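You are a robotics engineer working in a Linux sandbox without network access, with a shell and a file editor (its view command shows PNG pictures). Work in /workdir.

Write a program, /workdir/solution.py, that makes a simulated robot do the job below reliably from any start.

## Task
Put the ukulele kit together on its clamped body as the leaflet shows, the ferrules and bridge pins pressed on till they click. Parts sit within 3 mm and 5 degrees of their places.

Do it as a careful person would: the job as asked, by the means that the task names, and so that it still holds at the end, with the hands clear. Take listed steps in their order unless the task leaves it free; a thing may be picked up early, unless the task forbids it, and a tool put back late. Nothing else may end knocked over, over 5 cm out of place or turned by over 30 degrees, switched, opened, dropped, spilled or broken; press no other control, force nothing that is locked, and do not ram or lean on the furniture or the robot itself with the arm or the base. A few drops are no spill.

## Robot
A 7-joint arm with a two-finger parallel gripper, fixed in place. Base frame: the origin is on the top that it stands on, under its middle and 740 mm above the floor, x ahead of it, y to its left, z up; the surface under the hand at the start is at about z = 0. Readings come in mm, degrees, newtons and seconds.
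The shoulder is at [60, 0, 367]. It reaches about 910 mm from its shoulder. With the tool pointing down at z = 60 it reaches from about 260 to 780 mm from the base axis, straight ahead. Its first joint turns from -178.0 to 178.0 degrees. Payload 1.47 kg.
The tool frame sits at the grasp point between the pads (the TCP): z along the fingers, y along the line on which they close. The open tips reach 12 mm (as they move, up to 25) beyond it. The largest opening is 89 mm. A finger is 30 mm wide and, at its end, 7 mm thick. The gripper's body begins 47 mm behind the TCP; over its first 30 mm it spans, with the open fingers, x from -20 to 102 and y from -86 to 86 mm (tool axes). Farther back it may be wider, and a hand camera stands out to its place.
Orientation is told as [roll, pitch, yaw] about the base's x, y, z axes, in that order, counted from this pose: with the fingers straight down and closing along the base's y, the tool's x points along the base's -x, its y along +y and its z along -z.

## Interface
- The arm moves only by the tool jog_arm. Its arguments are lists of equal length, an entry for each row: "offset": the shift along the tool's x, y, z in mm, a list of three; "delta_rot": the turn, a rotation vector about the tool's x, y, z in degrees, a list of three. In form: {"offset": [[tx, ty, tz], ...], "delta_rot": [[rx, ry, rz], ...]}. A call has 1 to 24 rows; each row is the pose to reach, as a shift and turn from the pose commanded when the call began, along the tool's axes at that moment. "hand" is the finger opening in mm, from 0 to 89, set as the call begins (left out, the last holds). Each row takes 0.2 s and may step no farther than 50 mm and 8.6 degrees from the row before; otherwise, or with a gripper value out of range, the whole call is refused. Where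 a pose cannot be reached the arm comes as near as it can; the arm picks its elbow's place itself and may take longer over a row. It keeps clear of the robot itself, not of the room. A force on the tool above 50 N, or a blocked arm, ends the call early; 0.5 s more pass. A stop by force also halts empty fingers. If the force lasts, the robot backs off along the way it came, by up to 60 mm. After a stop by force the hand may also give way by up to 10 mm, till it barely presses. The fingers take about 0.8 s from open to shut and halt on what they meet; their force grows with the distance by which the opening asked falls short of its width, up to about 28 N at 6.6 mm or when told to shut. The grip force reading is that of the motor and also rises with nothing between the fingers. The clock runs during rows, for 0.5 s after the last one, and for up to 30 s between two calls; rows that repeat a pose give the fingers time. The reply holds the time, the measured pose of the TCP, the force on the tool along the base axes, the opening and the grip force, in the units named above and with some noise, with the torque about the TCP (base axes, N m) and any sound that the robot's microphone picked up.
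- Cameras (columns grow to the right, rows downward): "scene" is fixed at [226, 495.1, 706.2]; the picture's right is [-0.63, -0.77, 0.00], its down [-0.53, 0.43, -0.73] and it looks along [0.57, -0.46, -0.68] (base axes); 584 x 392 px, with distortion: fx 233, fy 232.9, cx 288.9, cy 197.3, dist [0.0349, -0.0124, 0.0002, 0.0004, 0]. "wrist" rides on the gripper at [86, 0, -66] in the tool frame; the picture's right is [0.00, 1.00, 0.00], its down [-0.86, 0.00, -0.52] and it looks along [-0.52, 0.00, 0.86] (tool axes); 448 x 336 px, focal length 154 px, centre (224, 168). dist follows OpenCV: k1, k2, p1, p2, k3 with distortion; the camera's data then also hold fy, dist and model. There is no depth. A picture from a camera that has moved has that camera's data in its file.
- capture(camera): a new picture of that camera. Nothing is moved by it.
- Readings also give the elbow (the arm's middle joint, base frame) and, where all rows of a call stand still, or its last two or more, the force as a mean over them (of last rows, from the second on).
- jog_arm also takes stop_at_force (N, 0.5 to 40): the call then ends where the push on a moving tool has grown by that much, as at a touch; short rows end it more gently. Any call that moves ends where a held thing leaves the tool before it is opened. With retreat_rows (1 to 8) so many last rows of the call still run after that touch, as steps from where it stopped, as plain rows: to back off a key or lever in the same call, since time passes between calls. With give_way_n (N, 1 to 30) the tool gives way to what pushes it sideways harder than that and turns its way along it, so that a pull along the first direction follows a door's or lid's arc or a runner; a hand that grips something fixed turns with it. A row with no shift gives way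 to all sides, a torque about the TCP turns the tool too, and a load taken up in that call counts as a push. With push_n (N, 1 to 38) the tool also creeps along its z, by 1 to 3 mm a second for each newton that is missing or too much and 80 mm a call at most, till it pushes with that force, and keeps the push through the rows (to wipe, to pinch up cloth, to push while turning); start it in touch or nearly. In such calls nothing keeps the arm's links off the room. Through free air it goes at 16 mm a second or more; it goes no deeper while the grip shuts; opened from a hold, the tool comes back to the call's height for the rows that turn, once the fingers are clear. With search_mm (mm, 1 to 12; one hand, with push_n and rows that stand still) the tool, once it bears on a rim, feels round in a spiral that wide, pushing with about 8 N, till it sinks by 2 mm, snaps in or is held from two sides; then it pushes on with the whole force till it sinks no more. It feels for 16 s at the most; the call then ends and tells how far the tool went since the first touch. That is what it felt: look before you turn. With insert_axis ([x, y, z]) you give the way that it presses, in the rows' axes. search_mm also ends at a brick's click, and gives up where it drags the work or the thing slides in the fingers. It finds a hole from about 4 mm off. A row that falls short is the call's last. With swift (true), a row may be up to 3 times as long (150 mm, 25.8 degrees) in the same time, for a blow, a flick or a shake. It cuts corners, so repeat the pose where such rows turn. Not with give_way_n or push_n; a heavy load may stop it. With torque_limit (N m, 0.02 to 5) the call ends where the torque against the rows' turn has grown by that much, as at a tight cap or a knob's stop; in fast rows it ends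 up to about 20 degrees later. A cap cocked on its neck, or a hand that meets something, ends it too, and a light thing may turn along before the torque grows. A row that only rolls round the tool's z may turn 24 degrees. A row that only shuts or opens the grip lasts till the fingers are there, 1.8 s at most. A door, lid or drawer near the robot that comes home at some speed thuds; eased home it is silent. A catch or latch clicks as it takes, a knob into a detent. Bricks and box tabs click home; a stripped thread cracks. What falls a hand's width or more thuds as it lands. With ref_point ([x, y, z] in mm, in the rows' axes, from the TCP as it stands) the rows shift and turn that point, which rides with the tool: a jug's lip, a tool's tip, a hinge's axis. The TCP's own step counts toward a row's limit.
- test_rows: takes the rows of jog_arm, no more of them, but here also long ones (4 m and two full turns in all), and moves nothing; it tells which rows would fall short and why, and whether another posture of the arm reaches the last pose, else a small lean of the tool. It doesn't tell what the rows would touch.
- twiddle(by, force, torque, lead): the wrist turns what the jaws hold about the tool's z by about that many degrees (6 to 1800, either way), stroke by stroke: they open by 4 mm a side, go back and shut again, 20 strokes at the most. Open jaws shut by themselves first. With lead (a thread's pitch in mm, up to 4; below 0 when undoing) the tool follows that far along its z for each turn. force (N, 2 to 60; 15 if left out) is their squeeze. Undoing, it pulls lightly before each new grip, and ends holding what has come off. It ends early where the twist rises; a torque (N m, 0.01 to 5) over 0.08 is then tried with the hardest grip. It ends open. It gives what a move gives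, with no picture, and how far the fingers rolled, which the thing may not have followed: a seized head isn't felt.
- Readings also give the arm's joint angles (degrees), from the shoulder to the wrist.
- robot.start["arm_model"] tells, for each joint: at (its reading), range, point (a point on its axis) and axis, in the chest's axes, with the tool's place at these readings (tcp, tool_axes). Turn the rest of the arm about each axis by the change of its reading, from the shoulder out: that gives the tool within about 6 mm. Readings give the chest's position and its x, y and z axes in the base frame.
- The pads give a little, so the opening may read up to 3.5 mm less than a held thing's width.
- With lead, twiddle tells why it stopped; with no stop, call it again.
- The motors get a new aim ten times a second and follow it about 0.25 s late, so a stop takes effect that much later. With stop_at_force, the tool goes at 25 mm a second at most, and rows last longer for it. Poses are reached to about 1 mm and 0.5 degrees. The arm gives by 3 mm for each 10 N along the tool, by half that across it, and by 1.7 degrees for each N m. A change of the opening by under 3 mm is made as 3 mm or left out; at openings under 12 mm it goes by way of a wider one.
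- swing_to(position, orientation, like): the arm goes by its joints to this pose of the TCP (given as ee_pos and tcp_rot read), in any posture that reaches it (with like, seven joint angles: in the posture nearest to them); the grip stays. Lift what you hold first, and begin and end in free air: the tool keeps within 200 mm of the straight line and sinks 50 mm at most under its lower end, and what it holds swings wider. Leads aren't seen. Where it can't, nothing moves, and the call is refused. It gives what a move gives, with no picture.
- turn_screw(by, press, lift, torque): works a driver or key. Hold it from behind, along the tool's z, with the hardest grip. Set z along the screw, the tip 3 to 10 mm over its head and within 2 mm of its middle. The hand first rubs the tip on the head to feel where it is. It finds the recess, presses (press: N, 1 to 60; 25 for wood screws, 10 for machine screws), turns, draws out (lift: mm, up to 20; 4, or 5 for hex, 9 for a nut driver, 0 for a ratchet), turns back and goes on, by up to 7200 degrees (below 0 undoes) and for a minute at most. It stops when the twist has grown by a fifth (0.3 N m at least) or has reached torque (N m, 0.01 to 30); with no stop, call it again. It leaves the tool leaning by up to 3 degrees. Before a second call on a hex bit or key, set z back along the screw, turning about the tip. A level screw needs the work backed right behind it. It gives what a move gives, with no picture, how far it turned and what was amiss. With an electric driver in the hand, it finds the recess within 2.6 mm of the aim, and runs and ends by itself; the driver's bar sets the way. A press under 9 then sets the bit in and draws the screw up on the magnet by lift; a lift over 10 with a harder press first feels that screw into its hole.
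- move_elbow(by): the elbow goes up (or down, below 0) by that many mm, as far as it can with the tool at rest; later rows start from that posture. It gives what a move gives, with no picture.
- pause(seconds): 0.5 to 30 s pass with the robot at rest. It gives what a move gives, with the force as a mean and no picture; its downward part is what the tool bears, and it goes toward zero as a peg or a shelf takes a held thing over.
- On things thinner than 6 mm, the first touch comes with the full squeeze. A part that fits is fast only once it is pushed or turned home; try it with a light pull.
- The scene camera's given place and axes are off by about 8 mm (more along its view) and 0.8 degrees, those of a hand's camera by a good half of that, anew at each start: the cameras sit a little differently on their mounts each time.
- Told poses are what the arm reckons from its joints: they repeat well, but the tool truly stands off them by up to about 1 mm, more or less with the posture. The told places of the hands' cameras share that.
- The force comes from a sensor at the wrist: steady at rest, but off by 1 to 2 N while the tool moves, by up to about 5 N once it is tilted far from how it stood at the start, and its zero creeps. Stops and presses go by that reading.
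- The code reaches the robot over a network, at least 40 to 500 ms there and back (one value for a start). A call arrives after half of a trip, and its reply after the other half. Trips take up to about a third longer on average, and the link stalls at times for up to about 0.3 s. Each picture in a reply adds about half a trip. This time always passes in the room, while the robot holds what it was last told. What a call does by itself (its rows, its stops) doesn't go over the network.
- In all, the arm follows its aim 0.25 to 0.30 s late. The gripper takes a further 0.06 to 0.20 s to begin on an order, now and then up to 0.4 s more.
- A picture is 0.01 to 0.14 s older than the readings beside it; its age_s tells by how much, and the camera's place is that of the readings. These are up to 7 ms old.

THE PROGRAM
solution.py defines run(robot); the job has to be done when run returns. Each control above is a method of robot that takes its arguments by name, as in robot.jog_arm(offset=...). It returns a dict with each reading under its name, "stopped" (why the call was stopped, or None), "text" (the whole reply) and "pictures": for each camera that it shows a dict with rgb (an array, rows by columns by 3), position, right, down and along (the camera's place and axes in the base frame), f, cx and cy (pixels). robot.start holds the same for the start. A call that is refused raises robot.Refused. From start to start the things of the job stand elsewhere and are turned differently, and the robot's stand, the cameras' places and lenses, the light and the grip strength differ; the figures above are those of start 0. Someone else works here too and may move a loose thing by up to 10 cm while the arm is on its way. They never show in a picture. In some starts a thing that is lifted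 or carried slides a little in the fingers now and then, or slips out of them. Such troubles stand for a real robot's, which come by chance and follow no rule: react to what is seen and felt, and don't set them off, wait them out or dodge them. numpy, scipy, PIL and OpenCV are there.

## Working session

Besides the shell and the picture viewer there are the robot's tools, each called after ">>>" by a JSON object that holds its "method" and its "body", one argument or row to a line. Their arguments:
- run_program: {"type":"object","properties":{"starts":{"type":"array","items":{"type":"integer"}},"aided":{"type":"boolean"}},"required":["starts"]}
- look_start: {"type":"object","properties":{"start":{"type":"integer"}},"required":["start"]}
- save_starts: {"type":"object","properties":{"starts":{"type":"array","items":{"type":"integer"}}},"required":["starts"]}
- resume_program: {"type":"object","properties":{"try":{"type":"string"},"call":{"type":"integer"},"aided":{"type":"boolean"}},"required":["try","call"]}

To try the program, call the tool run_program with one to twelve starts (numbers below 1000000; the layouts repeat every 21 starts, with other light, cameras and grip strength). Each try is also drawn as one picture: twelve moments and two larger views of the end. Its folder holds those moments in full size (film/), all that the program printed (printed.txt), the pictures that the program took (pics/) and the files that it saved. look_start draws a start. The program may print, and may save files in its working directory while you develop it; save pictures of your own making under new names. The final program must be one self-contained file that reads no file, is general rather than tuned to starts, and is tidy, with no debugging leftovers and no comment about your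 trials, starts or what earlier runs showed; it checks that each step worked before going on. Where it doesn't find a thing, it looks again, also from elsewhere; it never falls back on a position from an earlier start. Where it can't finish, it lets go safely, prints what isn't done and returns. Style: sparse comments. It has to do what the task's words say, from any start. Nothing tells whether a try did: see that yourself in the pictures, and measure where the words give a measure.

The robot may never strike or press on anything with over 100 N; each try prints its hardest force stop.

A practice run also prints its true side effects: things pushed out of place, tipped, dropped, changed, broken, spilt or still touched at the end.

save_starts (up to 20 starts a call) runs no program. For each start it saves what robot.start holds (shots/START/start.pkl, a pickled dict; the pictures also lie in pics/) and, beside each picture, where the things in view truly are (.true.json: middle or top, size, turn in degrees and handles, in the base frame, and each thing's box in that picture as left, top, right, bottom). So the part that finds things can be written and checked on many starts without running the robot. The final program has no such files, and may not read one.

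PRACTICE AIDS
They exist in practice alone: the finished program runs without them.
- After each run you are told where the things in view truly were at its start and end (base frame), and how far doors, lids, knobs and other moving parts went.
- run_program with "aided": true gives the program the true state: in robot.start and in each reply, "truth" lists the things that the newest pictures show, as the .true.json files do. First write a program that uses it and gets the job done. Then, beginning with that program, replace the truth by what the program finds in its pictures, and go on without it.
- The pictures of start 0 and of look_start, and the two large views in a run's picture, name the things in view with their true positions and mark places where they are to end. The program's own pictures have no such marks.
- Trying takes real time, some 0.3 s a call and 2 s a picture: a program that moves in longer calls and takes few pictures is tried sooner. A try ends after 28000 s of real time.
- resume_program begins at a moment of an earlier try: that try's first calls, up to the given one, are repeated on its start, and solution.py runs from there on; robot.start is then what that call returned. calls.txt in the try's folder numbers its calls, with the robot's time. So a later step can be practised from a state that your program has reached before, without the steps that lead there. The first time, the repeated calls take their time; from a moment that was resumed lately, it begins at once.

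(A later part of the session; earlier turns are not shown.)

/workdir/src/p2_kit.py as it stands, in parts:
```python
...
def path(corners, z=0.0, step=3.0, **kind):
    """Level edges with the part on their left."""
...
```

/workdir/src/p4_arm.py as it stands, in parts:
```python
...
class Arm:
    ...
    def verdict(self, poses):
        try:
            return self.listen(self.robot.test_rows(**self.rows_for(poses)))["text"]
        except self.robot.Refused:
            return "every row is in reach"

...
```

```bash
cd /workdir && sed -n 420,720p src/p6_job.py
```

```text
            slides = itertools.product(np.arange(-5, 5.1, 1 if length < 150 else 1.25),
                                       (0,) if length < 60 else np.arange(-5, 5.1, 2.5), swings)
            guesses = [(np.linalg.norm([x, z, swing / 4]), start @ at(x, 0, z) @ turn(Y * swing))
                       for x, z, swing in slides]
            guesses.sort(key=lambda g: g[0] / 100 - support(group, [view], g[1], 1.1))
            for _, guess in guesses[:3]:
                other = refine(group, [view], guess, spread)
                if other.share > max(fit.share + (0.2 if length < 30 and not swung else 0.08), 0.6):
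                    fit = other
        note("in hand", fit.share, fit.count, delta(start, fit.pose)); keep(part.name + "_hand", [view], before=self.held, pinch=self.pinch)  #DEV
        # Edges behind the part can draw the fit away from it; then less of its tone lies within the outline.
        strayed = view.contrast(group, fit.pose, part.tone) < view.contrast(group, start, part.tone) - 0.12
        needed = max(0.45, min(support(group, [view], start) + 0.2, 0.8) * (part is PIN and not swung))
        if strayed: note("  strayed")  #DEV
        if fit.share > needed and not strayed:
            self.hold(part, frame @ inv(start) @ fit.pose @ inv(frame) @ self.held)
            if part is ROSETTE:
                self.hold(part, self.held @ at(yaw=carving_angle(view, view.tool @ self.held)))
        return fit.share

    def above(self, seat, height):
        return at(z=height) @ seat @ inv(self.held)

    def proud(self, seat):
        return (self.arm.pose @ self.held)[2, 3] - seat[2, 3]

    def aim_at_seat(self, step):
        """Hovers over the seat and measures it and the held part in the same picture."""
        views = self.peek(self.above(self.seat(step), step.entry + 12), *step.peek)
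        if views:
            self.in_hand(step.part, views[0])
        self.travel(self.above(self.seat(step), step.entry + 12))
        views.append(self.arm.look())
        if self.in_hand(step.part, views[-1]) < 0.45 and length_of(step.part) > 60:
            raise Trouble(f"the {step.name} has shifted too far in the fingers")
        base, spread, pivot = self.pose_of(step.base), (1.5, 1.5, 0.7, 0.1, 0.1, 0.3), step.seat[:3, 3]
        fit = refine(step.socket, self.screened(views, step.base), base, spread, pivot=pivot)
        if fit.share < 0.72:
            others = [refine(step.socket, views, base @ at(x, y), spread, pivot=pivot) for x, y in disc(2.5, 6)[1:]]
            fit = max([fit] + others, key=lambda other: other.share)
        note("socket", fit.share, fit.count, delta(base @ step.seat, fit.pose @ step.seat)); keep(step.name + "_sock", views, held=self.held, base=fit.pose)  #DEV
        return (fit.pose if fit.share > 0.55 else base) @ step.seat

    def gauge(self, step, seat):
        """Touches the part down beside its socket, to feel the slide that the camera cannot see."""
        arm, start = self.arm, self.above(seat, step.entry + 5)
        aside = (sideways(start, *step.rim) - start)[:3, 3]
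        arm.line(at(*aside * np.sign(aside @ seat[:3, 0] + 0.01)) @ start, 4)
        if not arm.touch(11, 2.5):
            raise Trouble(f"the {step.name} is not held as it should be")
        error = self.proud(seat) - step.entry
        note("gauge", error, arm.force)  #DEV
        up, sight, noise = arm.pose[2, :3], self.sight_frame()[:3, 2], np.clip(error, -0.6, 0.8)
        self.hold(step.part, at(*-noise * up - (error - noise) * sight / (up @ sight)) @ self.held)
        arm.shift((0, 0, 6), 3)

    def lower(self, step, seat):
        """Lowers the part in stages, yielding to side forces; False if it does not go in."""
        arm = self.arm
        arm.wait()
        free, clicks = arm.force, arm.clicks
        left, aside, stalls = step.entry + 2.5, seat[:3, 3] - (arm.pose @ self.held)[:3, 3], 0
        for stage in range(14):
            goal = seat.copy()
            goal[:3, 3] = (arm.pose @ self.held)[:3, 3] + (*aside[:2], -min(8, left + 4))
            arm.nudge(goal @ inv(self.held), 0.8, stop_at_force=3 if step.clicks or not stage else 8)
            arm.wait()
            if length_of(step.part) > 150:
                self.in_hand(step.part, arm.look())
            before, left = left, self.proud(seat)
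            note("down", delta(seat, arm.pose @ self.held), (arm.force - free) @ seat[:3, :3])  #DEV
            stalls += 2 if step.part is NECK and left > step.entry - 1.2 else before - left < 1
            if left < 1.4 or stalls == 2 or (arm.force - free)[2] > 16 or step.clicks and before - left < 6.5:
                break
            force = (arm.force - free) * (1, 1, 0)
            aside = np.clip(force / 6, -0.5, 0.5) * (np.linalg.norm(force) > 0.6)
        if step.clicks and left > 1.4:
            travel = arm.push(6 if step.part is PIN else 9, free)
            if step.part is PIN and (travel > 0.7 or self.proud(seat) < step.loose) and arm.clicks == clicks:
                arm.push(19, free)
        astray = np.hypot(*(arm.pose @ self.held - seat)[:2, 3]) > 2.6
        return self.proud(seat) < step.loose and not astray or arm.clicks > clicks

    def trial_seats(self, part, seat):
        """The places to try in turn. Each miss tips the neck or the rosette in the fingers, so they get few."""
        if part is NECK:
            return [seat @ at(x, y) for x, y in NECK_SHIFTS]
        return [sideways(self.above(seat, 0), x - 0.5 * (part is FERRULE), y) @ self.held
                for x, y in TRIAL_SHIFTS[:3 if part is ROSETTE else None]]

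    def insert(self, step):
        arm, seat = self.arm, self.aim_at_seat(step)
        if step.rim:
            self.gauge(step, seat)
        for target in self.trial_seats(step.part, seat):
            arm.settle(self.above(target, step.entry + 2.5), self.held[:3, 3])
            note("settled", delta(seat, target)[:2], delta(at(z=step.entry + 2.5) @ seat, arm.pose @ self.held))  #DEV
            if self.lower(step, target):
                self.release()
                self.where[step.name] = step.part, seat
                return
            arm.shift((0, 0, step.entry + 8 - self.proud(seat)), 2)
            self.in_hand(step.part, arm.look())
        raise Trouble(f"the {step.name} would not go in")

    def press(self, step, clicks):
        """Pushes the part home with the fingertips, and checks its height."""
        arm, seat = self.arm, self.pose_of(step.name)
        arm.fingers(step.presses[0].width)
        hover = at(z=10) @ seat
        if not self.visit([(cost * 1.5, hover @ tool) for cost, _, tool in tools_for(step.presses)], 0.3):
            raise Trouble(f"the {step.name} cannot be pressed")
        arm.settle(arm.aim, (0, 0, 25), 0.35 if step.clicks else 1, 5)
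        arm.wait()
        free = arm.force
        arm.touch(14)
        for force in (30, 38) if step.clicks else (6, 22):
            arm.push(force, free)
            height = self.tip_level() - seat[2, 3] + step.presses[0].depth
            note("press", force, arm.width, height)  #DEV
            if (arm.clicks > clicks or height < -3) if step.clicks else height < 1.5:
                break
        if step.part is FERRULE:
            arm.fingers(16)
        arm.shift((0, 0, 45), 9)
        if step.clicks and arm.clicks == clicks:
            raise Trouble(f"the {step.name} did not click")
        if not step.clicks and not -3.5 < height < 2:
            raise Trouble(f"the {step.name} does not sit flush")

    def tip_level(self):
        return apply(self.arm.pose, [(x, 0, tip_depth(self.arm.width)) for x in (15, -15)])[:, 2].min()

    def in_place(self, step, views):
        """Whether the views show the part in its seat; if so, notes just where."""
        part, seat = step.part, self.seat(step)
        spread = (1, 1, 0.3, 0.1, 0.1, 0.01 if part.symmetry < 180 else 0.5)
        fit = max((refine(part.edges, self.screened(views, step.name), at(z=rise) @ seat, spread)
                   for rise in ((0, 3, 6) if part is PIN else (0,))), key=lambda other: other.share)
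        spin = carving_angle(views[-1], fit.pose) if part is ROSETTE else 0
        note("in place", step.name, fit.share, fit.count, delta(seat, fit.pose), spin); keep(step.name + "_done", views, seat=seat)  #DEV
        if fit.share < 0.55:
            return False
        fits = np.hypot(*(fit.pose - seat)[:2, 3]) < 2.3 and abs(spin + wrap(yaw_of(fit.pose) - yaw_of(seat))) < 3.5
        yaw = yaw_of(seat if part is NECK else fit.pose) + spin
        self.where[step.name] = part, seat if step.clicks and fits else at(*fit.pose[:3, 3], yaw)
        return fits

    def inspect(self, step):
        self.arm.fingers(89)
        views = self.look_round(apply(self.seat(step), middle_of(step.part)), 150 + length_of(step.part) / 3, 2)
        return bool(views) and (self.in_place(step, views) or self.in_place(step, views[:1]))

    def free_hand(self, step):
        """After a mishap: sets down what is still held, and draws the hand back."""
        arm = self.arm
        for _ in range(2):
            if arm.grasp:
                with contextlib.suppress(Trouble):
                    arm.shift((0, 0, step.entry + 15), 4)
                    self.put_down(step.name, step.part)
        if arm.grasp:
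            arm.touch(arm.pose[2, 3])
        if self.held is not None:
            self.trail[step.name].append(apply(arm.pose @ self.held, middle_of(step.part)))
        self.release()

    def secure(self, step, clicks):
        """Presses the seated part home and checks it."""
        if not (step.clicks and self.arm.clicks > clicks):
            self.press(step, clicks)
        if not step.clicks:
            self.arm.wait()
            if not (self.in_place(step, [self.arm.look()]) or self.inspect(step)):
                raise Trouble(f"the {step.name} is not in its place")
            if (self.pose_of(step.name) - self.seat(step))[2, 3] > 1.4:
                raise Trouble(f"the {step.name} stands proud")
        if step.name in ("neck", "ferrule 4"):
            self.true_up()

    def true_up(self):
        """The neck has some play in its dovetail. Measures where the head lies, and draws it into line."""
        arm, seat, head = self.arm, self.body @ NECK_SEAT, np.array([-243, 0, HEAD_TOP])
        for count in range(3):
            arm.fingers(89)
            views = self.screened(self.overlook(apply(seat, head), 150), NECK.name)
            fits = [refine(HEAD, views, seat @ at(y=y), (1.5, 2, 0.7, 0.1, 0.1, 0.5), pivot=head)
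                    for y in (0, -3, 3, -6, 6) if views]
            fit = max(fits, key=lambda other: other.share, default=None)
            if fit is None or fit.share < 0.6:
                return
            aside = apply(inv(seat) @ fit.pose, head)[1]
            note("head", fit.share, fit.count, delta(seat @ at(*head), fit.pose @ at(*head)), truth_neck(seat))  #DEV
            self.where[NECK.name] = NECK, seat @ at(yaw=np.degrees(aside / head[0]))
            if abs(aside) < 1.2 or count == 2:
                return
            arm.fingers(50)
            hover = at(z=24) @ seat @ at(y=-0.6 * aside * count)
            if self.visit([(cost, hover @ tool) for cost, _, tool in tools_for(NECK_PINCH)], 5):
                arm.settle(at(z=-24) @ arm.aim)
                arm.fingers(0)
                self.release()

    def near_seat(self, step):
        places = [self.centre_of(step.name)] if step.name in self.where else self.trail[step.name][-1:]
        return any(np.linalg.norm(place - apply(self.seat(step), middle_of(step.part))) < 50 for place in places)

    def take_out(self, step):
        self.pick(step.name, self.choose(step.name, step.part.grips))
        self.arm.shift((0, 0, step.entry), 3)
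        self.put_down(step.name, step.part)

    def fit_part(self, step):
        """Fits one part. After a mishap it looks where the part is now, and goes on from there."""
        clicks, troubles, presses = self.arm.clicks, [], 0
        self.missed, self.barred, self.blanks = [], [], []
        while len(troubles) < ATTEMPTS and sum(isinstance(trouble, Missing) for trouble in troubles) < 3:
            try:
                seated = bool(troubles) and self.near_seat(step) and self.inspect(step)
                if seated and presses == 2:
                    self.take_out(step)
                if not seated or presses == 2:
                    presses = 0
                    self.fetch(step, search=bool(troubles) and isinstance(troubles[-1], (Moved, Unreachable)))
                    self.insert(step)
                presses += 1
                return self.secure(step, clicks)
            except Trouble as trouble:
                note("TROUBLE", trouble); print(step.name, "-", trouble)  #DEV
                troubles.append(trouble)
                self.free_hand(step)
        raise troubles[-1]

    def prepare(self, steps):
        self.arm.shift((0, 0, max(0, 330 - self.arm.pose[2, 3])))
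        self.find_body()
        self.calibrate()
        self.survey([NECK, FRETBOARD, BRIDGE, ROSETTE, HOLDER])
        for name, boxes in RESTS.items():
            if name in self.where:
                self.fixtures = self.fixtures + moved(self.pose_of(name), boxes)
        slots = {name: iter(poses) for name, poses in IN_HOLDER.items()}
        self.stock = {step.name: (step.part, next(slots[step.part.name])) for step in steps if step.part.name in slots}

    def make_room(self, steps):
        """Moves those large parts aside that the growing ukulele would shut in."""
        seats, planned = {"body": self.body}, []
        for step in steps:
            name, grips = step.name, any_grips(step.part)
            later = self.choose(name, grips, planned=planned) if planned and name in self.where else None
            if later and later.cost > 15 and (now := self.choose(name, grips)).cost + 6 < later.cost:
                try:
                    self.pick(name, now)
                    self.put_down(name, step.part)
                except Trouble:
                    note("TROUBLE making room")  #DEV
                    self.free_hand(step)
                with contextlib.suppress(Trouble):
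                    self.find(step)
            seats[name] = seats[step.base] @ step.seat
            planned += moved(seats[name], grown(step.part.boxes, 1))

    def assemble(self, steps):
        for step in steps:
            if ONLY and step.name not in ONLY: continue  #DEV
            note("=====", step.name, self.arm.reading["time_s"]); DEV.update(step=step.name, job=self)  #DEV
            self.fit_part(step)
            self.done.add(step.name)

    def check_over(self, steps):
        """Looks once more at the loose parts that nothing covers, and fits again what has shifted."""
        if ONLY: return  #DEV
        note("=====", "check", self.arm.reading["time_s"])  #DEV
        bases = {step.base for step in steps}
        shifted = [step for step in steps if not step.clicks and step.name not in bases and not self.inspect(step)]
        self.done -= {step.name for step in shifted}
        self.assemble(shifted)
        self.true_up()

    def withdraw(self):
        self.arm.fingers(89)
        self.arm.shift((0, 0, max(0, 260 - self.arm.pose[2, 3])))


def run(robot):
    job, steps = Job(robot), leaflet()
    try:
        job.prepare(steps)
        note("=====", "room", job.arm.reading["time_s"])  #DEV
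        job.make_room(steps)
        job.assemble(steps)
        job.check_over(steps)
    except Trouble as trouble:
        print(f"Stopped: {trouble}.")
    with contextlib.suppress(Trouble):
        job.withdraw()
    undone = [step.name for step in steps if step.name not in job.done]
    print(f"Not done: {', '.join(undone)}." if undone else "The ukulele is put together.")
```

```bash
cd /workdir && awk '$2>1030 && $2<1330' runs/046_start137/calls.txt | awk '{printf "%s:%s:%s ", $1,$2,$4} END{print ""}' | sed 's/jog_arm/j/g; s/test_rows/t/g; s/capture/CAP/g'; ls runs/046_start137/pics | head -8; ls runs/046_start137/pics | tail -3; cat runs/046_start137/pics/$(ls runs/046_start137/pics | grep json | sed -n 100p)
```

```text
674:1033.2:j 675:1033.3:CAP 676:1035.8:j 677:1036.9:pause 678:1037.1:t 679:1040.0:j 680:1040.0:CAP 681:1042.0:j 682:1042.0:CAP 683:1043.8:j 684:1045.5:j 685:1047.1:j 686:1048.8:j 687:1050.4:j 688:1052.5:j 689:1053.5:j 690:1055.2:j 691:1056.2:pause 692:1058.3:j 693:1058.5:t 694:1063.5:j 695:1063.6:CAP 696:1065.3:j 697:1065.4:CAP 698:1067.2:j 699:1068.9:j 700:1070.5:j 701:1071.6:pause 702:1074.5:j 703:1075.5:pause 704:1077.4:j 705:1078.4:pause 706:1080.1:j 707:1081.2:pause 708:1082.6:j 709:1084.3:j 710:1085.3:pause 711:1085.5:t 712:1087.1:j 713:1088.8:j 714:1089.9:pause 715:1093.6:j 716:1095.0:j 717:1096.3:j 718:1097.1:j 719:1098.8:j 720:1099.8:pause 721:1099.9:CAP 722:1101.7:j 723:1102.8:pause 724:1103.0:t 725:1103.3:t 726:1103.6:t 727:1103.8:t 728:1104.0:t 729:1104.3:t 730:1104.5:t 731:1104.8:t 732:1105.0:t 733:1106.1:j 734:1107.7:j 735:1110.9:swing_to 736:1111.1:t 737:1116.6:j 738:1118.2:j 739:1118.3:CAP 740:1120.4:j 741:1120.5:CAP 742:1122.3:j 743:1124.0:j 744:1126.0:j 745:1127.7:j 746:1128.8:pause 747:1130.8:j 748:1131.0:t 749:1135.4:j 750:1136.2:j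 751:1137.6:move_elbow 752:1138.8:j 753:1140.3:j 754:1140.4:CAP 755:1142.8:j 756:1142.8:CAP 757:1144.1:j 758:1146.2:j 759:1147.4:j 760:1149.3:j 761:1151.1:j 762:1153.0:j 763:1154.8:j 764:1156.7:j 765:1158.5:j 766:1159.6:pause 767:1161.8:j 768:1162.9:pause 769:1164.2:j 770:1165.4:j 771:1166.7:j 772:1167.9:j 773:1168.8:j 774:1170.0:j 775:1171.2:j 776:1172.5:j 777:1173.8:j 778:1175.0:j 779:1176.2:j 780:1177.5:j 781:1178.8:j 782:1180.0:j 783:1181.0:j 784:1182.7:j 785:1183.8:pause 786:1185.2:j 787:1186.5:j 788:1187.6:pause 789:1187.8:t 790:1191.1:j 791:1191.2:CAP 792:1193.3:j 793:1193.4:CAP 794:1195.2:j 795:1196.8:j 796:1198.7:j 797:1199.8:j 798:1201.4:j 799:1202.5:pause 800:1204.5:j 801:1204.7:t 802:1208.3:j 803:1209.8:j 804:1209.8:CAP 805:1211.7:j 806:1213.4:j 807:1214.5:pause 808:1215.9:j 809:1218.0:j 810:1219.0:pause 811:1219.3:t 812:1222.0:j 813:1222.8:j 814:1224.2:swing_to 815:1225.4:j 816:1225.5:CAP 817:1225.8:t 818:1228.7:j 819:1229.5:j 820:1230.5:swing_to 821:1231.8:j 822:1231.9:CAP 823:1233.3:j 824:1234.4:pause 825:1234.7:t 826:1237.8:j 827:1237.8:CAP 828:1238.2:t 829:1242.7:j 830:1243.5:j 831:1244.8:move_elbow 832:1246.0:j 833:1246.1:CAP 834:1257.9:t 835:1261.0:j 836:1262.0:j 837:1264.0:j 838:1265.8:swing_to 839:1268.3:j 840:1268.3:CAP 841:1268.6:t 842:1271.7:j 843:1271.8:CAP 844:1272.1:t 845:1276.9:j 846:1278.7:j 847:1278.8:CAP 848:1283.4:t 849:1286.0:j 850:1287.5:j 851:1289.8:j 852:1290.8:swing_to 853:1293.7:j 854:1293.8:CAP 855:1294.1:t 856:1297.8:j 857:1297.9:CAP 858:1298.2:t 859:1303.2:j 860:1303.2:CAP 861:1308.2:t 862:1308.5:t 863:1313.4:j 864:1317.2:j 865:1317.3:CAP 866:1317.6:t 867:1319.5:j 868:1319.5:CAP 869:1319.9:t 870:1321.1:j 871:1321.2:CAP 872:1324.0:t 873:1326.5:j 874:1326.5:CAP 875:1326.9:t 876:1329.8:j 
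000_scene.json
000_scene.png
000_wrist.json
000_wrist.png
005_wrist.json
005_wrist.png
008_wrist.json
008_wrist.png
992_wrist.png
999_wrist.json
999_wrist.png
{"position": [247.5, -88.9, 213.7], "right": [-0.8653, 0.5013, 0.0051], "down": [0.4748, 0.8164, 0.329], "along": [0.1608, 0.287, -0.9444], "f": 153.8, "cx": 224.0, "cy": 168.0, "age_s": 0.018}
```

```bash
cd /workdir && ls runs/046_start137/pics | grep png | sed 's/_wrist.png//' | sort -n | awk '$1>690 && $1<1000' | tr '\n' ' '; python3 - <<'E'
import cv2, numpy as np, os, glob
d='runs/046_start137/pics/'
fs=sorted([int(os.path.basename(f).split('_')[0]) for f in glob.glob(d+'*_wrist.png')])
sel=[f for f in fs if 690<f<830]
ims=[]
for f in sel[:16]:
    im=cv2.imread(d+f'{f:03d}_wrist.png'); cv2.putText(im,str(f),(5,20),0,0.7,(0,255,255),2); ims.append(im)
while len(ims)%4: ims.append(ims[0]*0)
cv2.imwrite('v/a.png',np.vstack([np.hstack(ims[i:i+4]) for i in range(0,len(ims),4)]))
E
```

```text
691 693 722 727 732 734 748 750 774 793 795 809 811 847 849 860 872 879 884 891 898 901 905 912 916 919 924 927 930 933 939 942 949 952 959 962 966 973 976 984 992 999 
```

View /workdir/v/a.png

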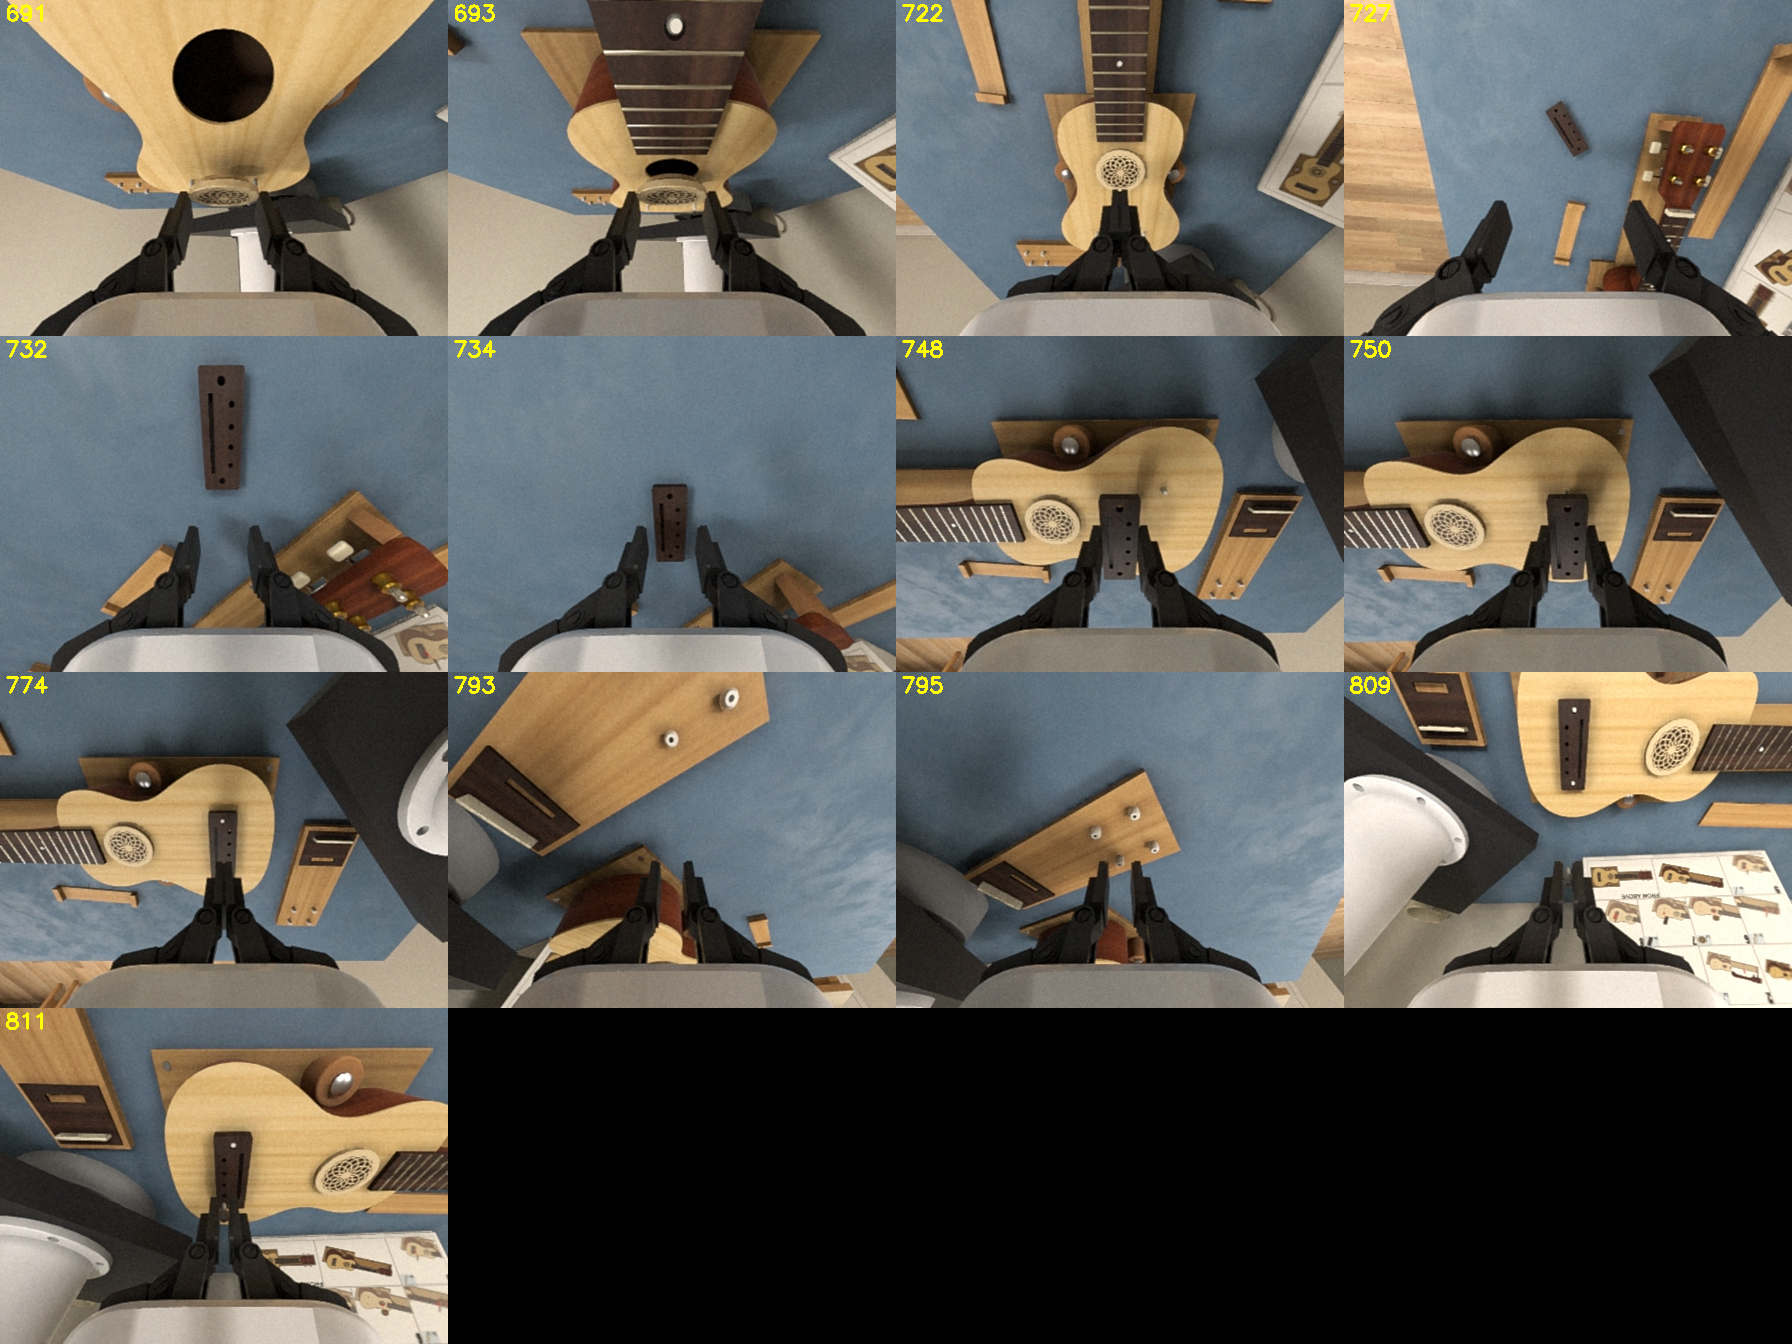

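```bash
cd /workdir && python3 - <<'E'
import cv2, numpy as np, os, glob
d='runs/046_start137/pics/'
fs=sorted([int(os.path.basename(f).split('_')[0]) for f in glob.glob(d+'*_wrist.png')])
sel=[f for f in fs if 830<f<1000]
ims=[]
for f in sel[:12]:
    im=cv2.imread(d+f'{f:03d}_wrist.png'); cv2.putText(im,str(f),(5,20),0,0.7,(0,255,255),2); ims.append(im)
while len(ims)%4: ims.append(ims[0]*0)
cv2.imwrite('v/a.png',np.vstack([np.hstack(ims[i:i+4]) for i in range(0,len(ims),4)]))
E
```

```text
(no output)
```

View /workdir/v/a.png

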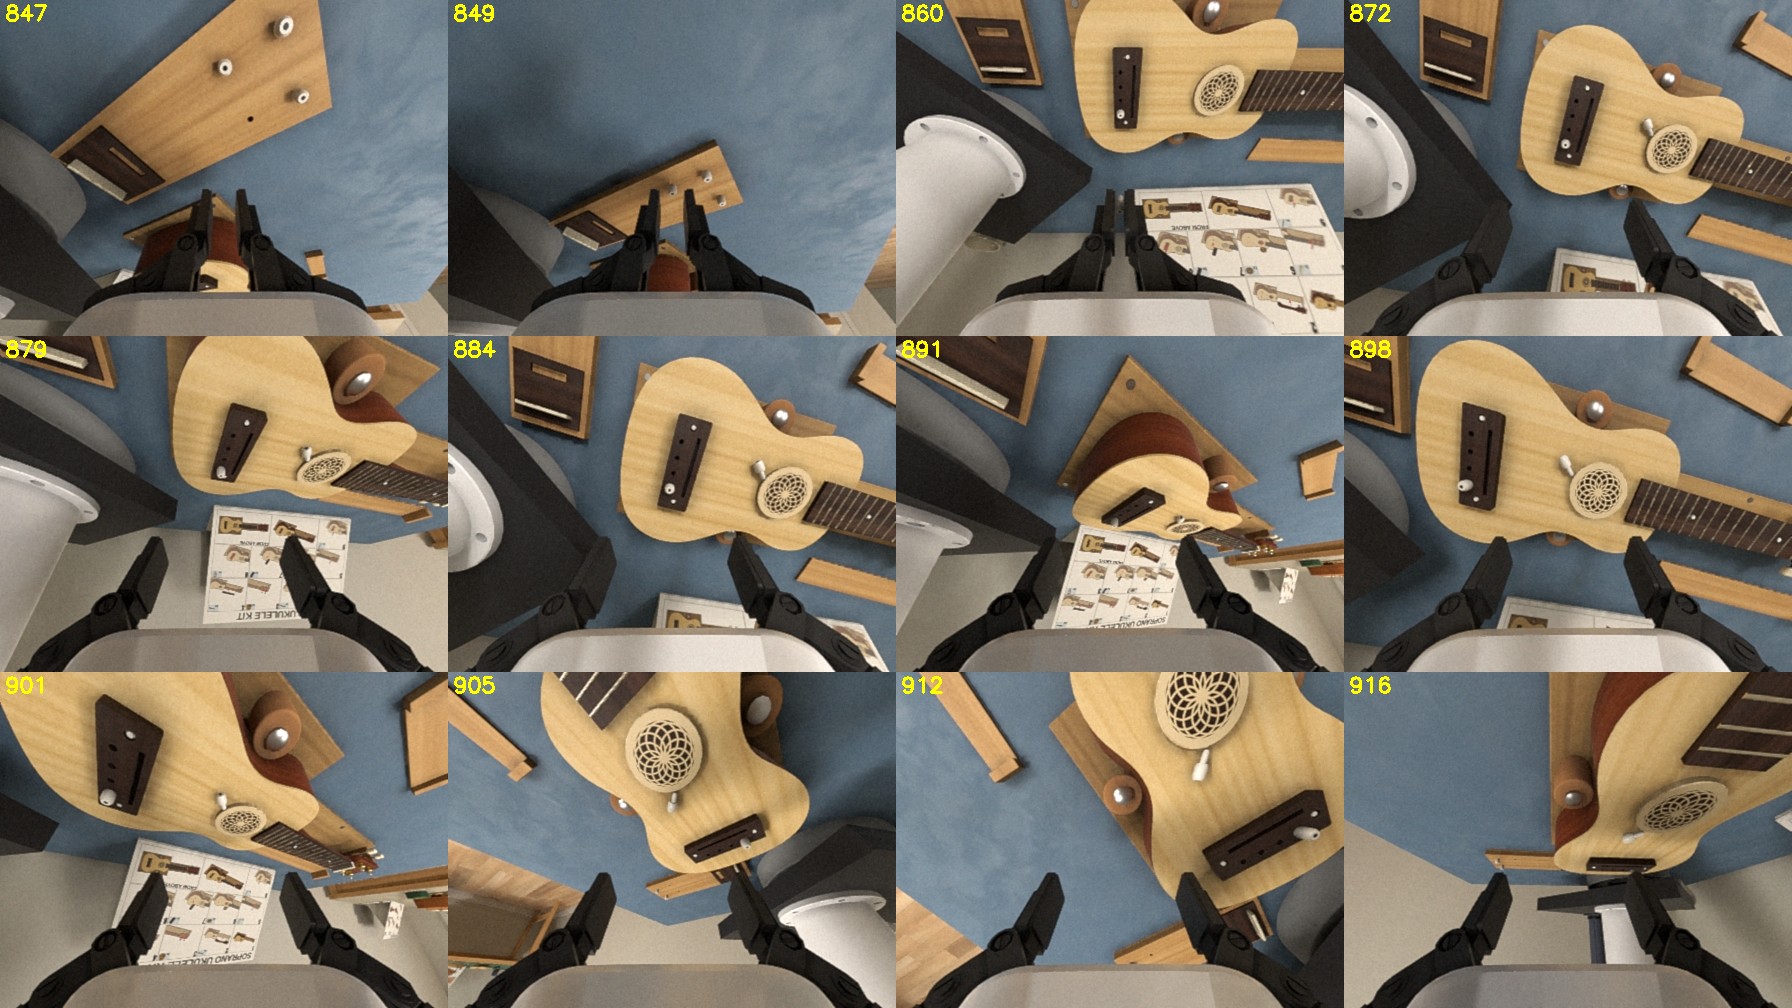

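```bash
cd /workdir && python3 - <<'E'
import cv2, numpy as np, os, glob, json
d='runs/046_start137/pics/'
fs=sorted([int(os.path.basename(f).split('_')[0]) for f in glob.glob(d+'*_wrist.png')])
sel=[f for f in fs if f>916]
print(len(sel), sel)
ims=[]
for f in sel[:48]:
    im=cv2.imread(d+f'{f:03d}_wrist.png'); im=cv2.resize(im,(299,224),interpolation=cv2.INTER_AREA); cv2.putText(im,str(f),(5,20),0,0.7,(0,255,255),2); ims.append(im)
while len(ims)%6: ims.append(ims[0]*0)
cv2.imwrite('v/a.png',np.vstack([np.hstack(ims[i:i+6]) for i in range(0,len(ims),6)]))
E
```

```text
112 [919, 924, 927, 930, 933, 939, 942, 949, 952, 959, 962, 966, 973, 976, 984, 992, 999, 1008, 1011, 1014, 1017, 1023, 1026, 1029, 1032, 1035, 1038, 1041, 1045, 1051, 1054, 1060, 1063, 1066, 1069, 1072, 1075, 1081, 1083, 1119, 1122, 1124, 1158, 1160, 1171, 1173, 1191, 1257, 1263, 1300, 1303, 1308, 1311, 1319, 1322, 1325, 1328, 1331, 1334, 1340, 1346, 1349, 1356, 1359, 1362, 1365, 1368, 1371, 1374, 1377, 1383, 1386, 1389, 1392, 1395, 1403, 1406, 1409, 1417, 1427, 1430, 1465, 1468, 1508, 1511, 1516, 1518, 1526, 1529, 1534, 1537, 1544, 1547, 1550, 1554, 1557, 1560, 1567, 1570, 1573, 1576, 1579, 1582, 1585, 1592, 1595, 1601, 1608, 1614, 1616, 1635, 1641]
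```

View /workdir/v/a.png

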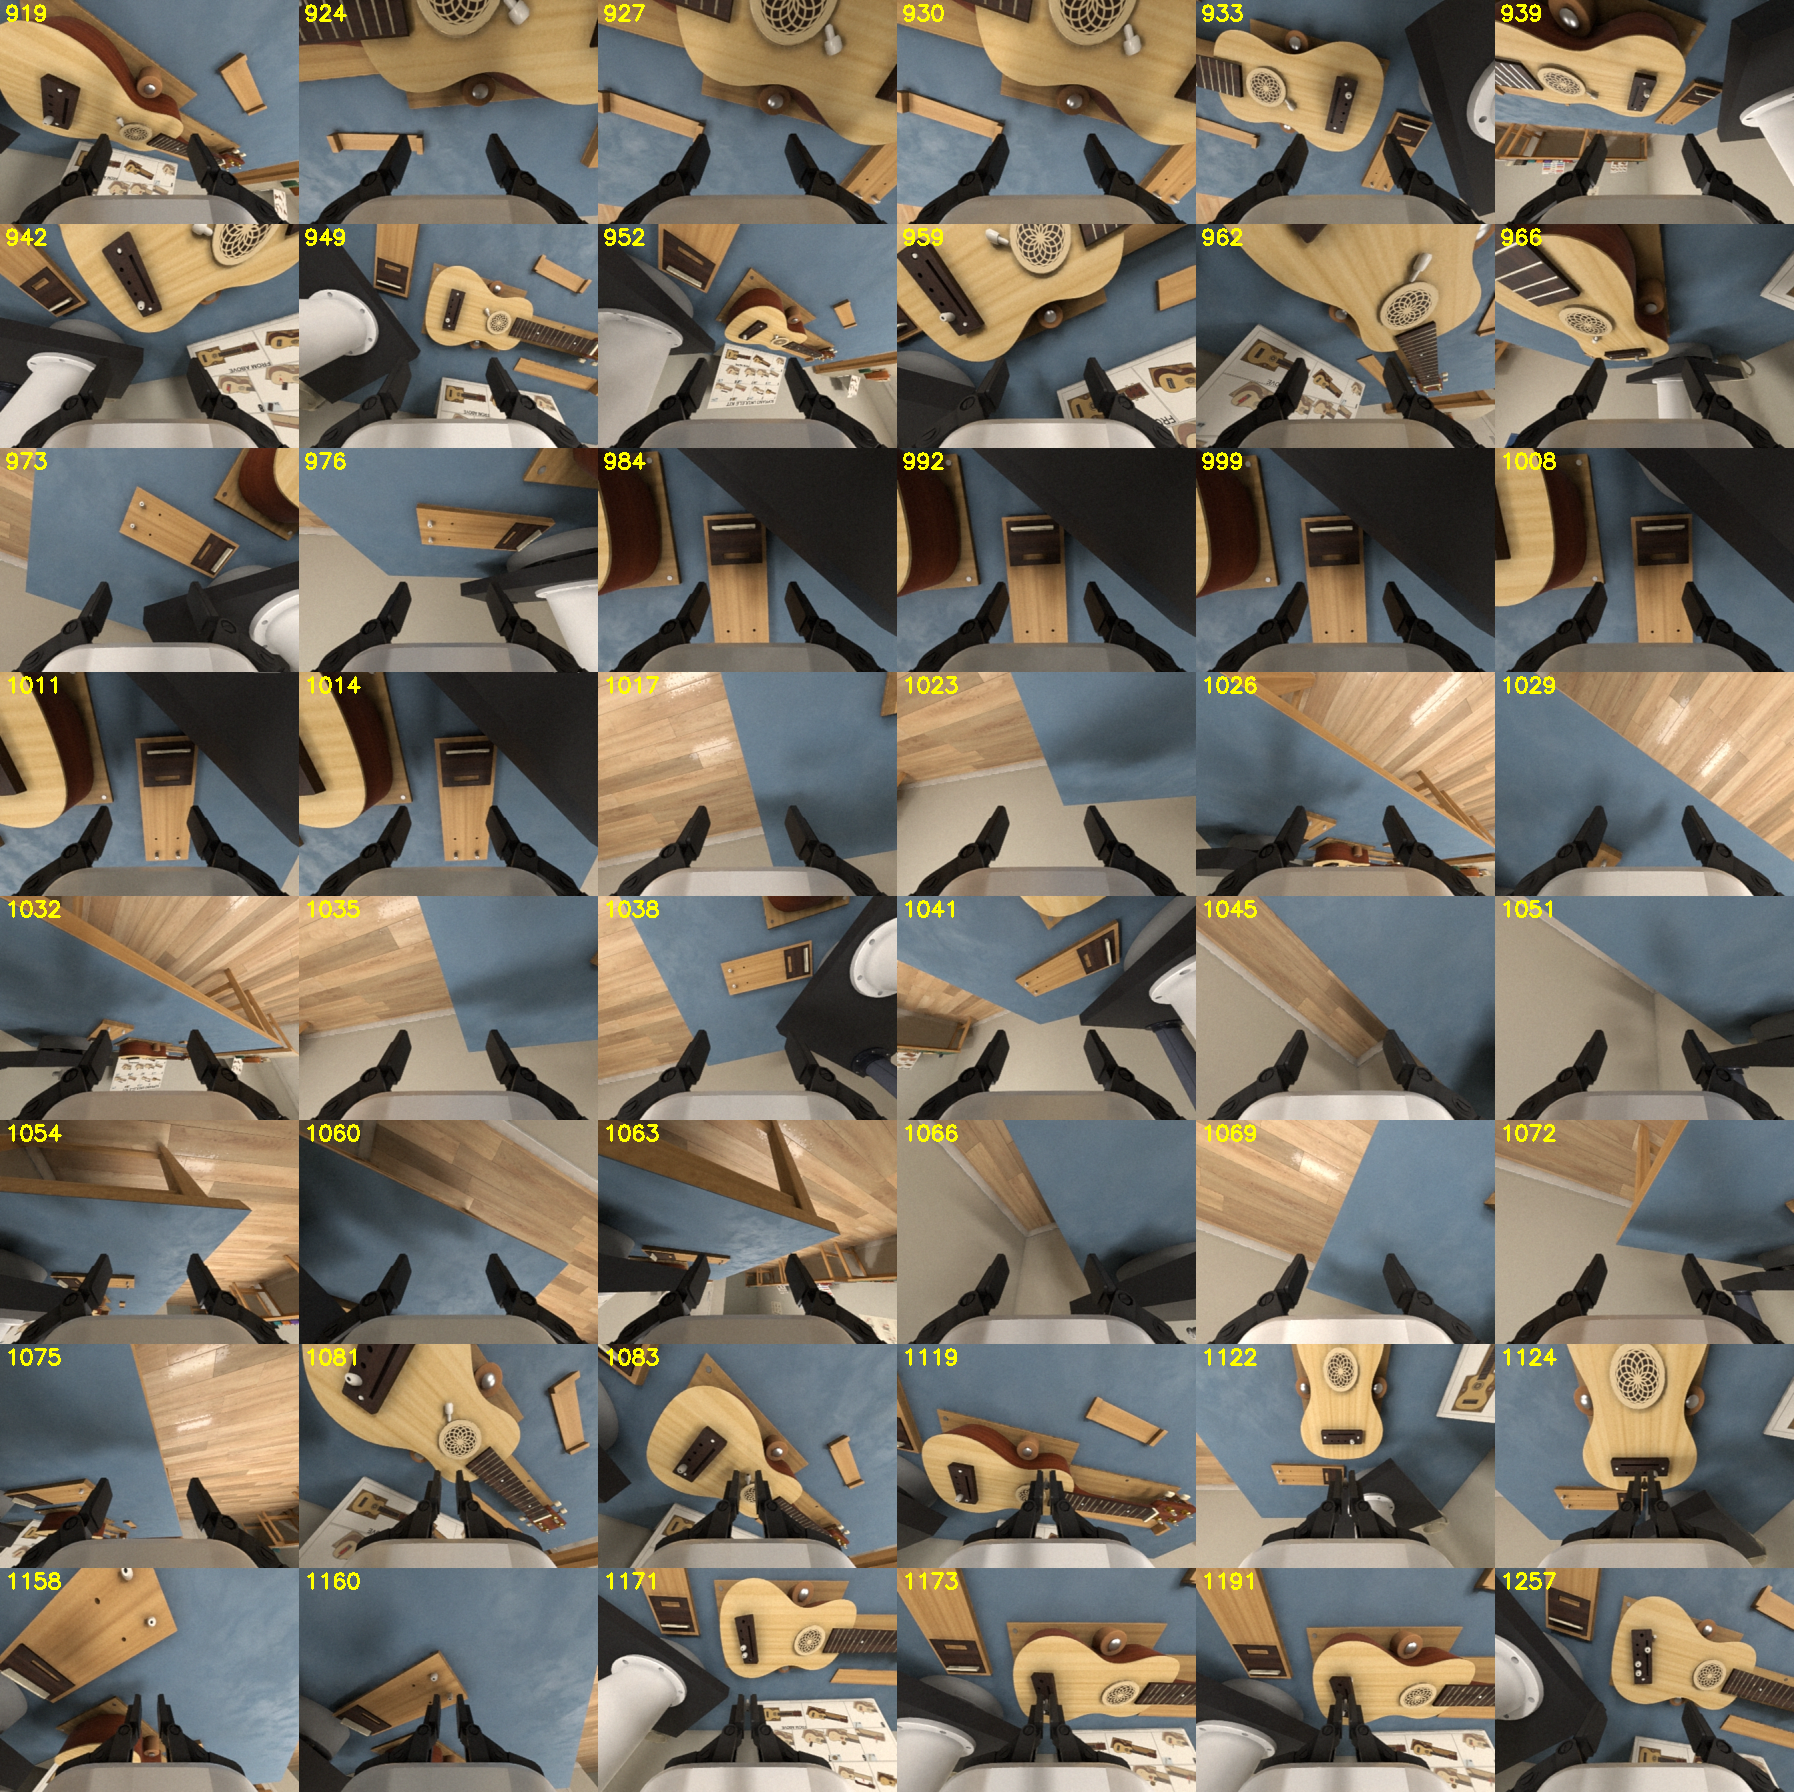

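```bash
cd /workdir && python3 - <<'E'
import cv2, numpy as np, os, glob, json
d='runs/046_start137/pics/'
ims=[]
for f,(x,y) in [(1122,(215,140)),(1124,(215,190)),(1171,(220,100)),(1173,(220,190)),(1191,(220,190)),(1257,(220,130)),(1263,(220,150)),(1300,(220,150))]:
    im=cv2.imread(d+f'{f:03d}_wrist.png')[max(0,y-75):y+75,x-75:x+75]; im=cv2.resize(im,(450,450),interpolation=cv2.INTER_CUBIC); cv2.putText(im,str(f),(5,20),0,0.7,(0,255,255),2); ims.append(im)
cv2.imwrite('v/a.png',np.vstack([np.hstack(ims[i:i+4]) for i in range(0,len(ims),4)]))
E
awk '$2>1700 && $2<2000' runs/046_start137/calls.txt | awk '{printf "%s:%s:%s ", $1,$2,$4} END{print ""}' | sed 's/jog_arm/j/g; s/test_rows/t/g; s/capture/CAP/g' | cut -c1-3000
```

```text
1095:1700.7:j 1096:1700.8:CAP 1097:1702.7:j 1098:1704.3:j 1099:1706.2:j 1100:1707.8:j 1101:1708.9:pause 1102:1711.0:j 1103:1712.0:pause 1104:1712.2:t 1105:1716.1:j 1106:1716.2:CAP 1107:1718.6:j 1108:1718.7:CAP 1109:1720.5:j 1110:1721.6:j 1111:1722.9:j 1112:1724.7:j 1113:1726.6:j 1114:1728.4:j 1115:1730.3:j 1116:1732.1:j 1117:1734.0:j 1118:1735.0:pause 1119:1736.4:j 1120:1737.5:pause 1121:1738.7:j 1122:1740.0:j 1123:1741.2:j 1124:1742.1:j 1125:1743.5:j 1126:1743.6:CAP 1127:1745.5:j 1128:1747.4:j 1129:1749.2:j 1130:1751.1:j 1131:1753.0:j 1132:1754.0:pause 1133:1757.0:j 1134:1758.0:pause 1135:1759.2:j 1136:1760.3:pause 1137:1761.5:j 1138:1762.8:j 1139:1763.6:j 1140:1764.9:j 1141:1766.1:j 1142:1767.4:j 1143:1768.6:j 1144:1770.1:j 1145:1771.3:j 1146:1772.6:j 1147:1774.0:j 1148:1775.5:j 1149:1776.5:pause 1150:1778.0:j 1151:1779.7:j 1152:1780.7:pause 1153:1780.8:t 1154:1782.5:j 1155:1784.2:j 1156:1785.2:pause 1157:1787.5:j 1158:1788.8:j 1159:1790.0:j 1160:1791.3:j 1161:1792.5:j 1162:1793.8:j 1163:1795.0:j 1164:1796.3:j 1165:1797.5:j 1166:1798.8:j 1167:1800.5:j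 1168:1801.7:j 1169:1803.0:j 1170:1804.2:j 1171:1805.5:j 1172:1806.7:j 1173:1808.0:j 1174:1809.2:j 1175:1810.5:j 1176:1811.7:j 1177:1813.0:j 1178:1814.2:j 1179:1816.0:j 1180:1817.9:j 1181:1819.5:j 1182:1820.6:pause 1183:1822.1:j 1184:1823.9:j 1185:1825.0:pause 1186:1825.2:t 1187:1827.5:j 1188:1828.4:j 1189:1829.9:swing_to 1190:1831.2:j 1191:1831.2:CAP 1192:1831.5:t 1193:1836.0:j 1194:1836.9:j 1195:1839.1:swing_to 1196:1840.3:j 1197:1840.4:CAP 1198:1842.7:j 1199:1843.8:pause 1200:1843.9:t 1201:1847.2:j 1202:1848.8:j 1203:1850.5:j 1204:1851.6:pause 1205:1854.7:j 1206:1856.0:j 1207:1857.2:j 1208:1858.5:j 1209:1859.7:j 1210:1861.0:j 1211:1862.2:j 1212:1863.5:j 1213:1864.7:j 1214:1866.4:j 1215:1867.6:j 1216:1868.9:j 1217:1870.1:j 1218:1871.4:j 1219:1872.6:j 1220:1873.9:j 1221:1875.1:j 1222:1876.4:j 1223:1877.6:j 1224:1879.5:j 1225:1881.1:j 1226:1882.8:j 1227:1883.8:pause 1228:1885.3:j 1229:1887.2:j 1230:1888.2:pause 1231:1888.4:t 1232:1890.7:j 1233:1890.8:CAP 1234:1891.1:t 1235:1894.4:j 1236:1894.5:CAP 1237:1896.0:j 1238:1897.1:pause 1239:1897.4:t 1240:1900.9:j 1241:1901.0:CAP 1242:1901.3:t 1243:1904.7:j 1244:1904.8:CAP 1245:1916.6:t 1246:1922.2:j 1247:1924.3:j 1248:1926.0:j 1249:1927.6:j 1250:1928.7:swing_to 1251:1931.6:j 1252:1931.6:CAP 1253:1932.0:t 1254:1935.7:j 1255:1935.8:CAP 1256:1936.2:t 1257:1941.2:j 1258:1941.2:CAP 1259:1946.2:t 1260:1949.0:j 1261:1949.0:CAP 1262:1949.4:t 1263:1952.7:j 1264:1952.8:CAP 1265:1953.1:t 1266:1957.4:j 1267:1957.5:CAP 1268:1964.3:t 1269:1969.9:j 1270:1970.8:j 1271:1972.1:swing_to 1272:1973.3:j 1273:1973.4:CAP 1274:1973.7:t 1275:1977.0:j 1276:1977.9:j 1277:1979.0:swing_to 1278:1980.2:j 1279:1980.3:CAP 1280:1980.7:t 1281:1985.6:j 1282:1985.7:CAP 1283:1992.4:t 1284:1996.0:j 1285:1997.0:j 1286:1998.8:swing_to 
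```

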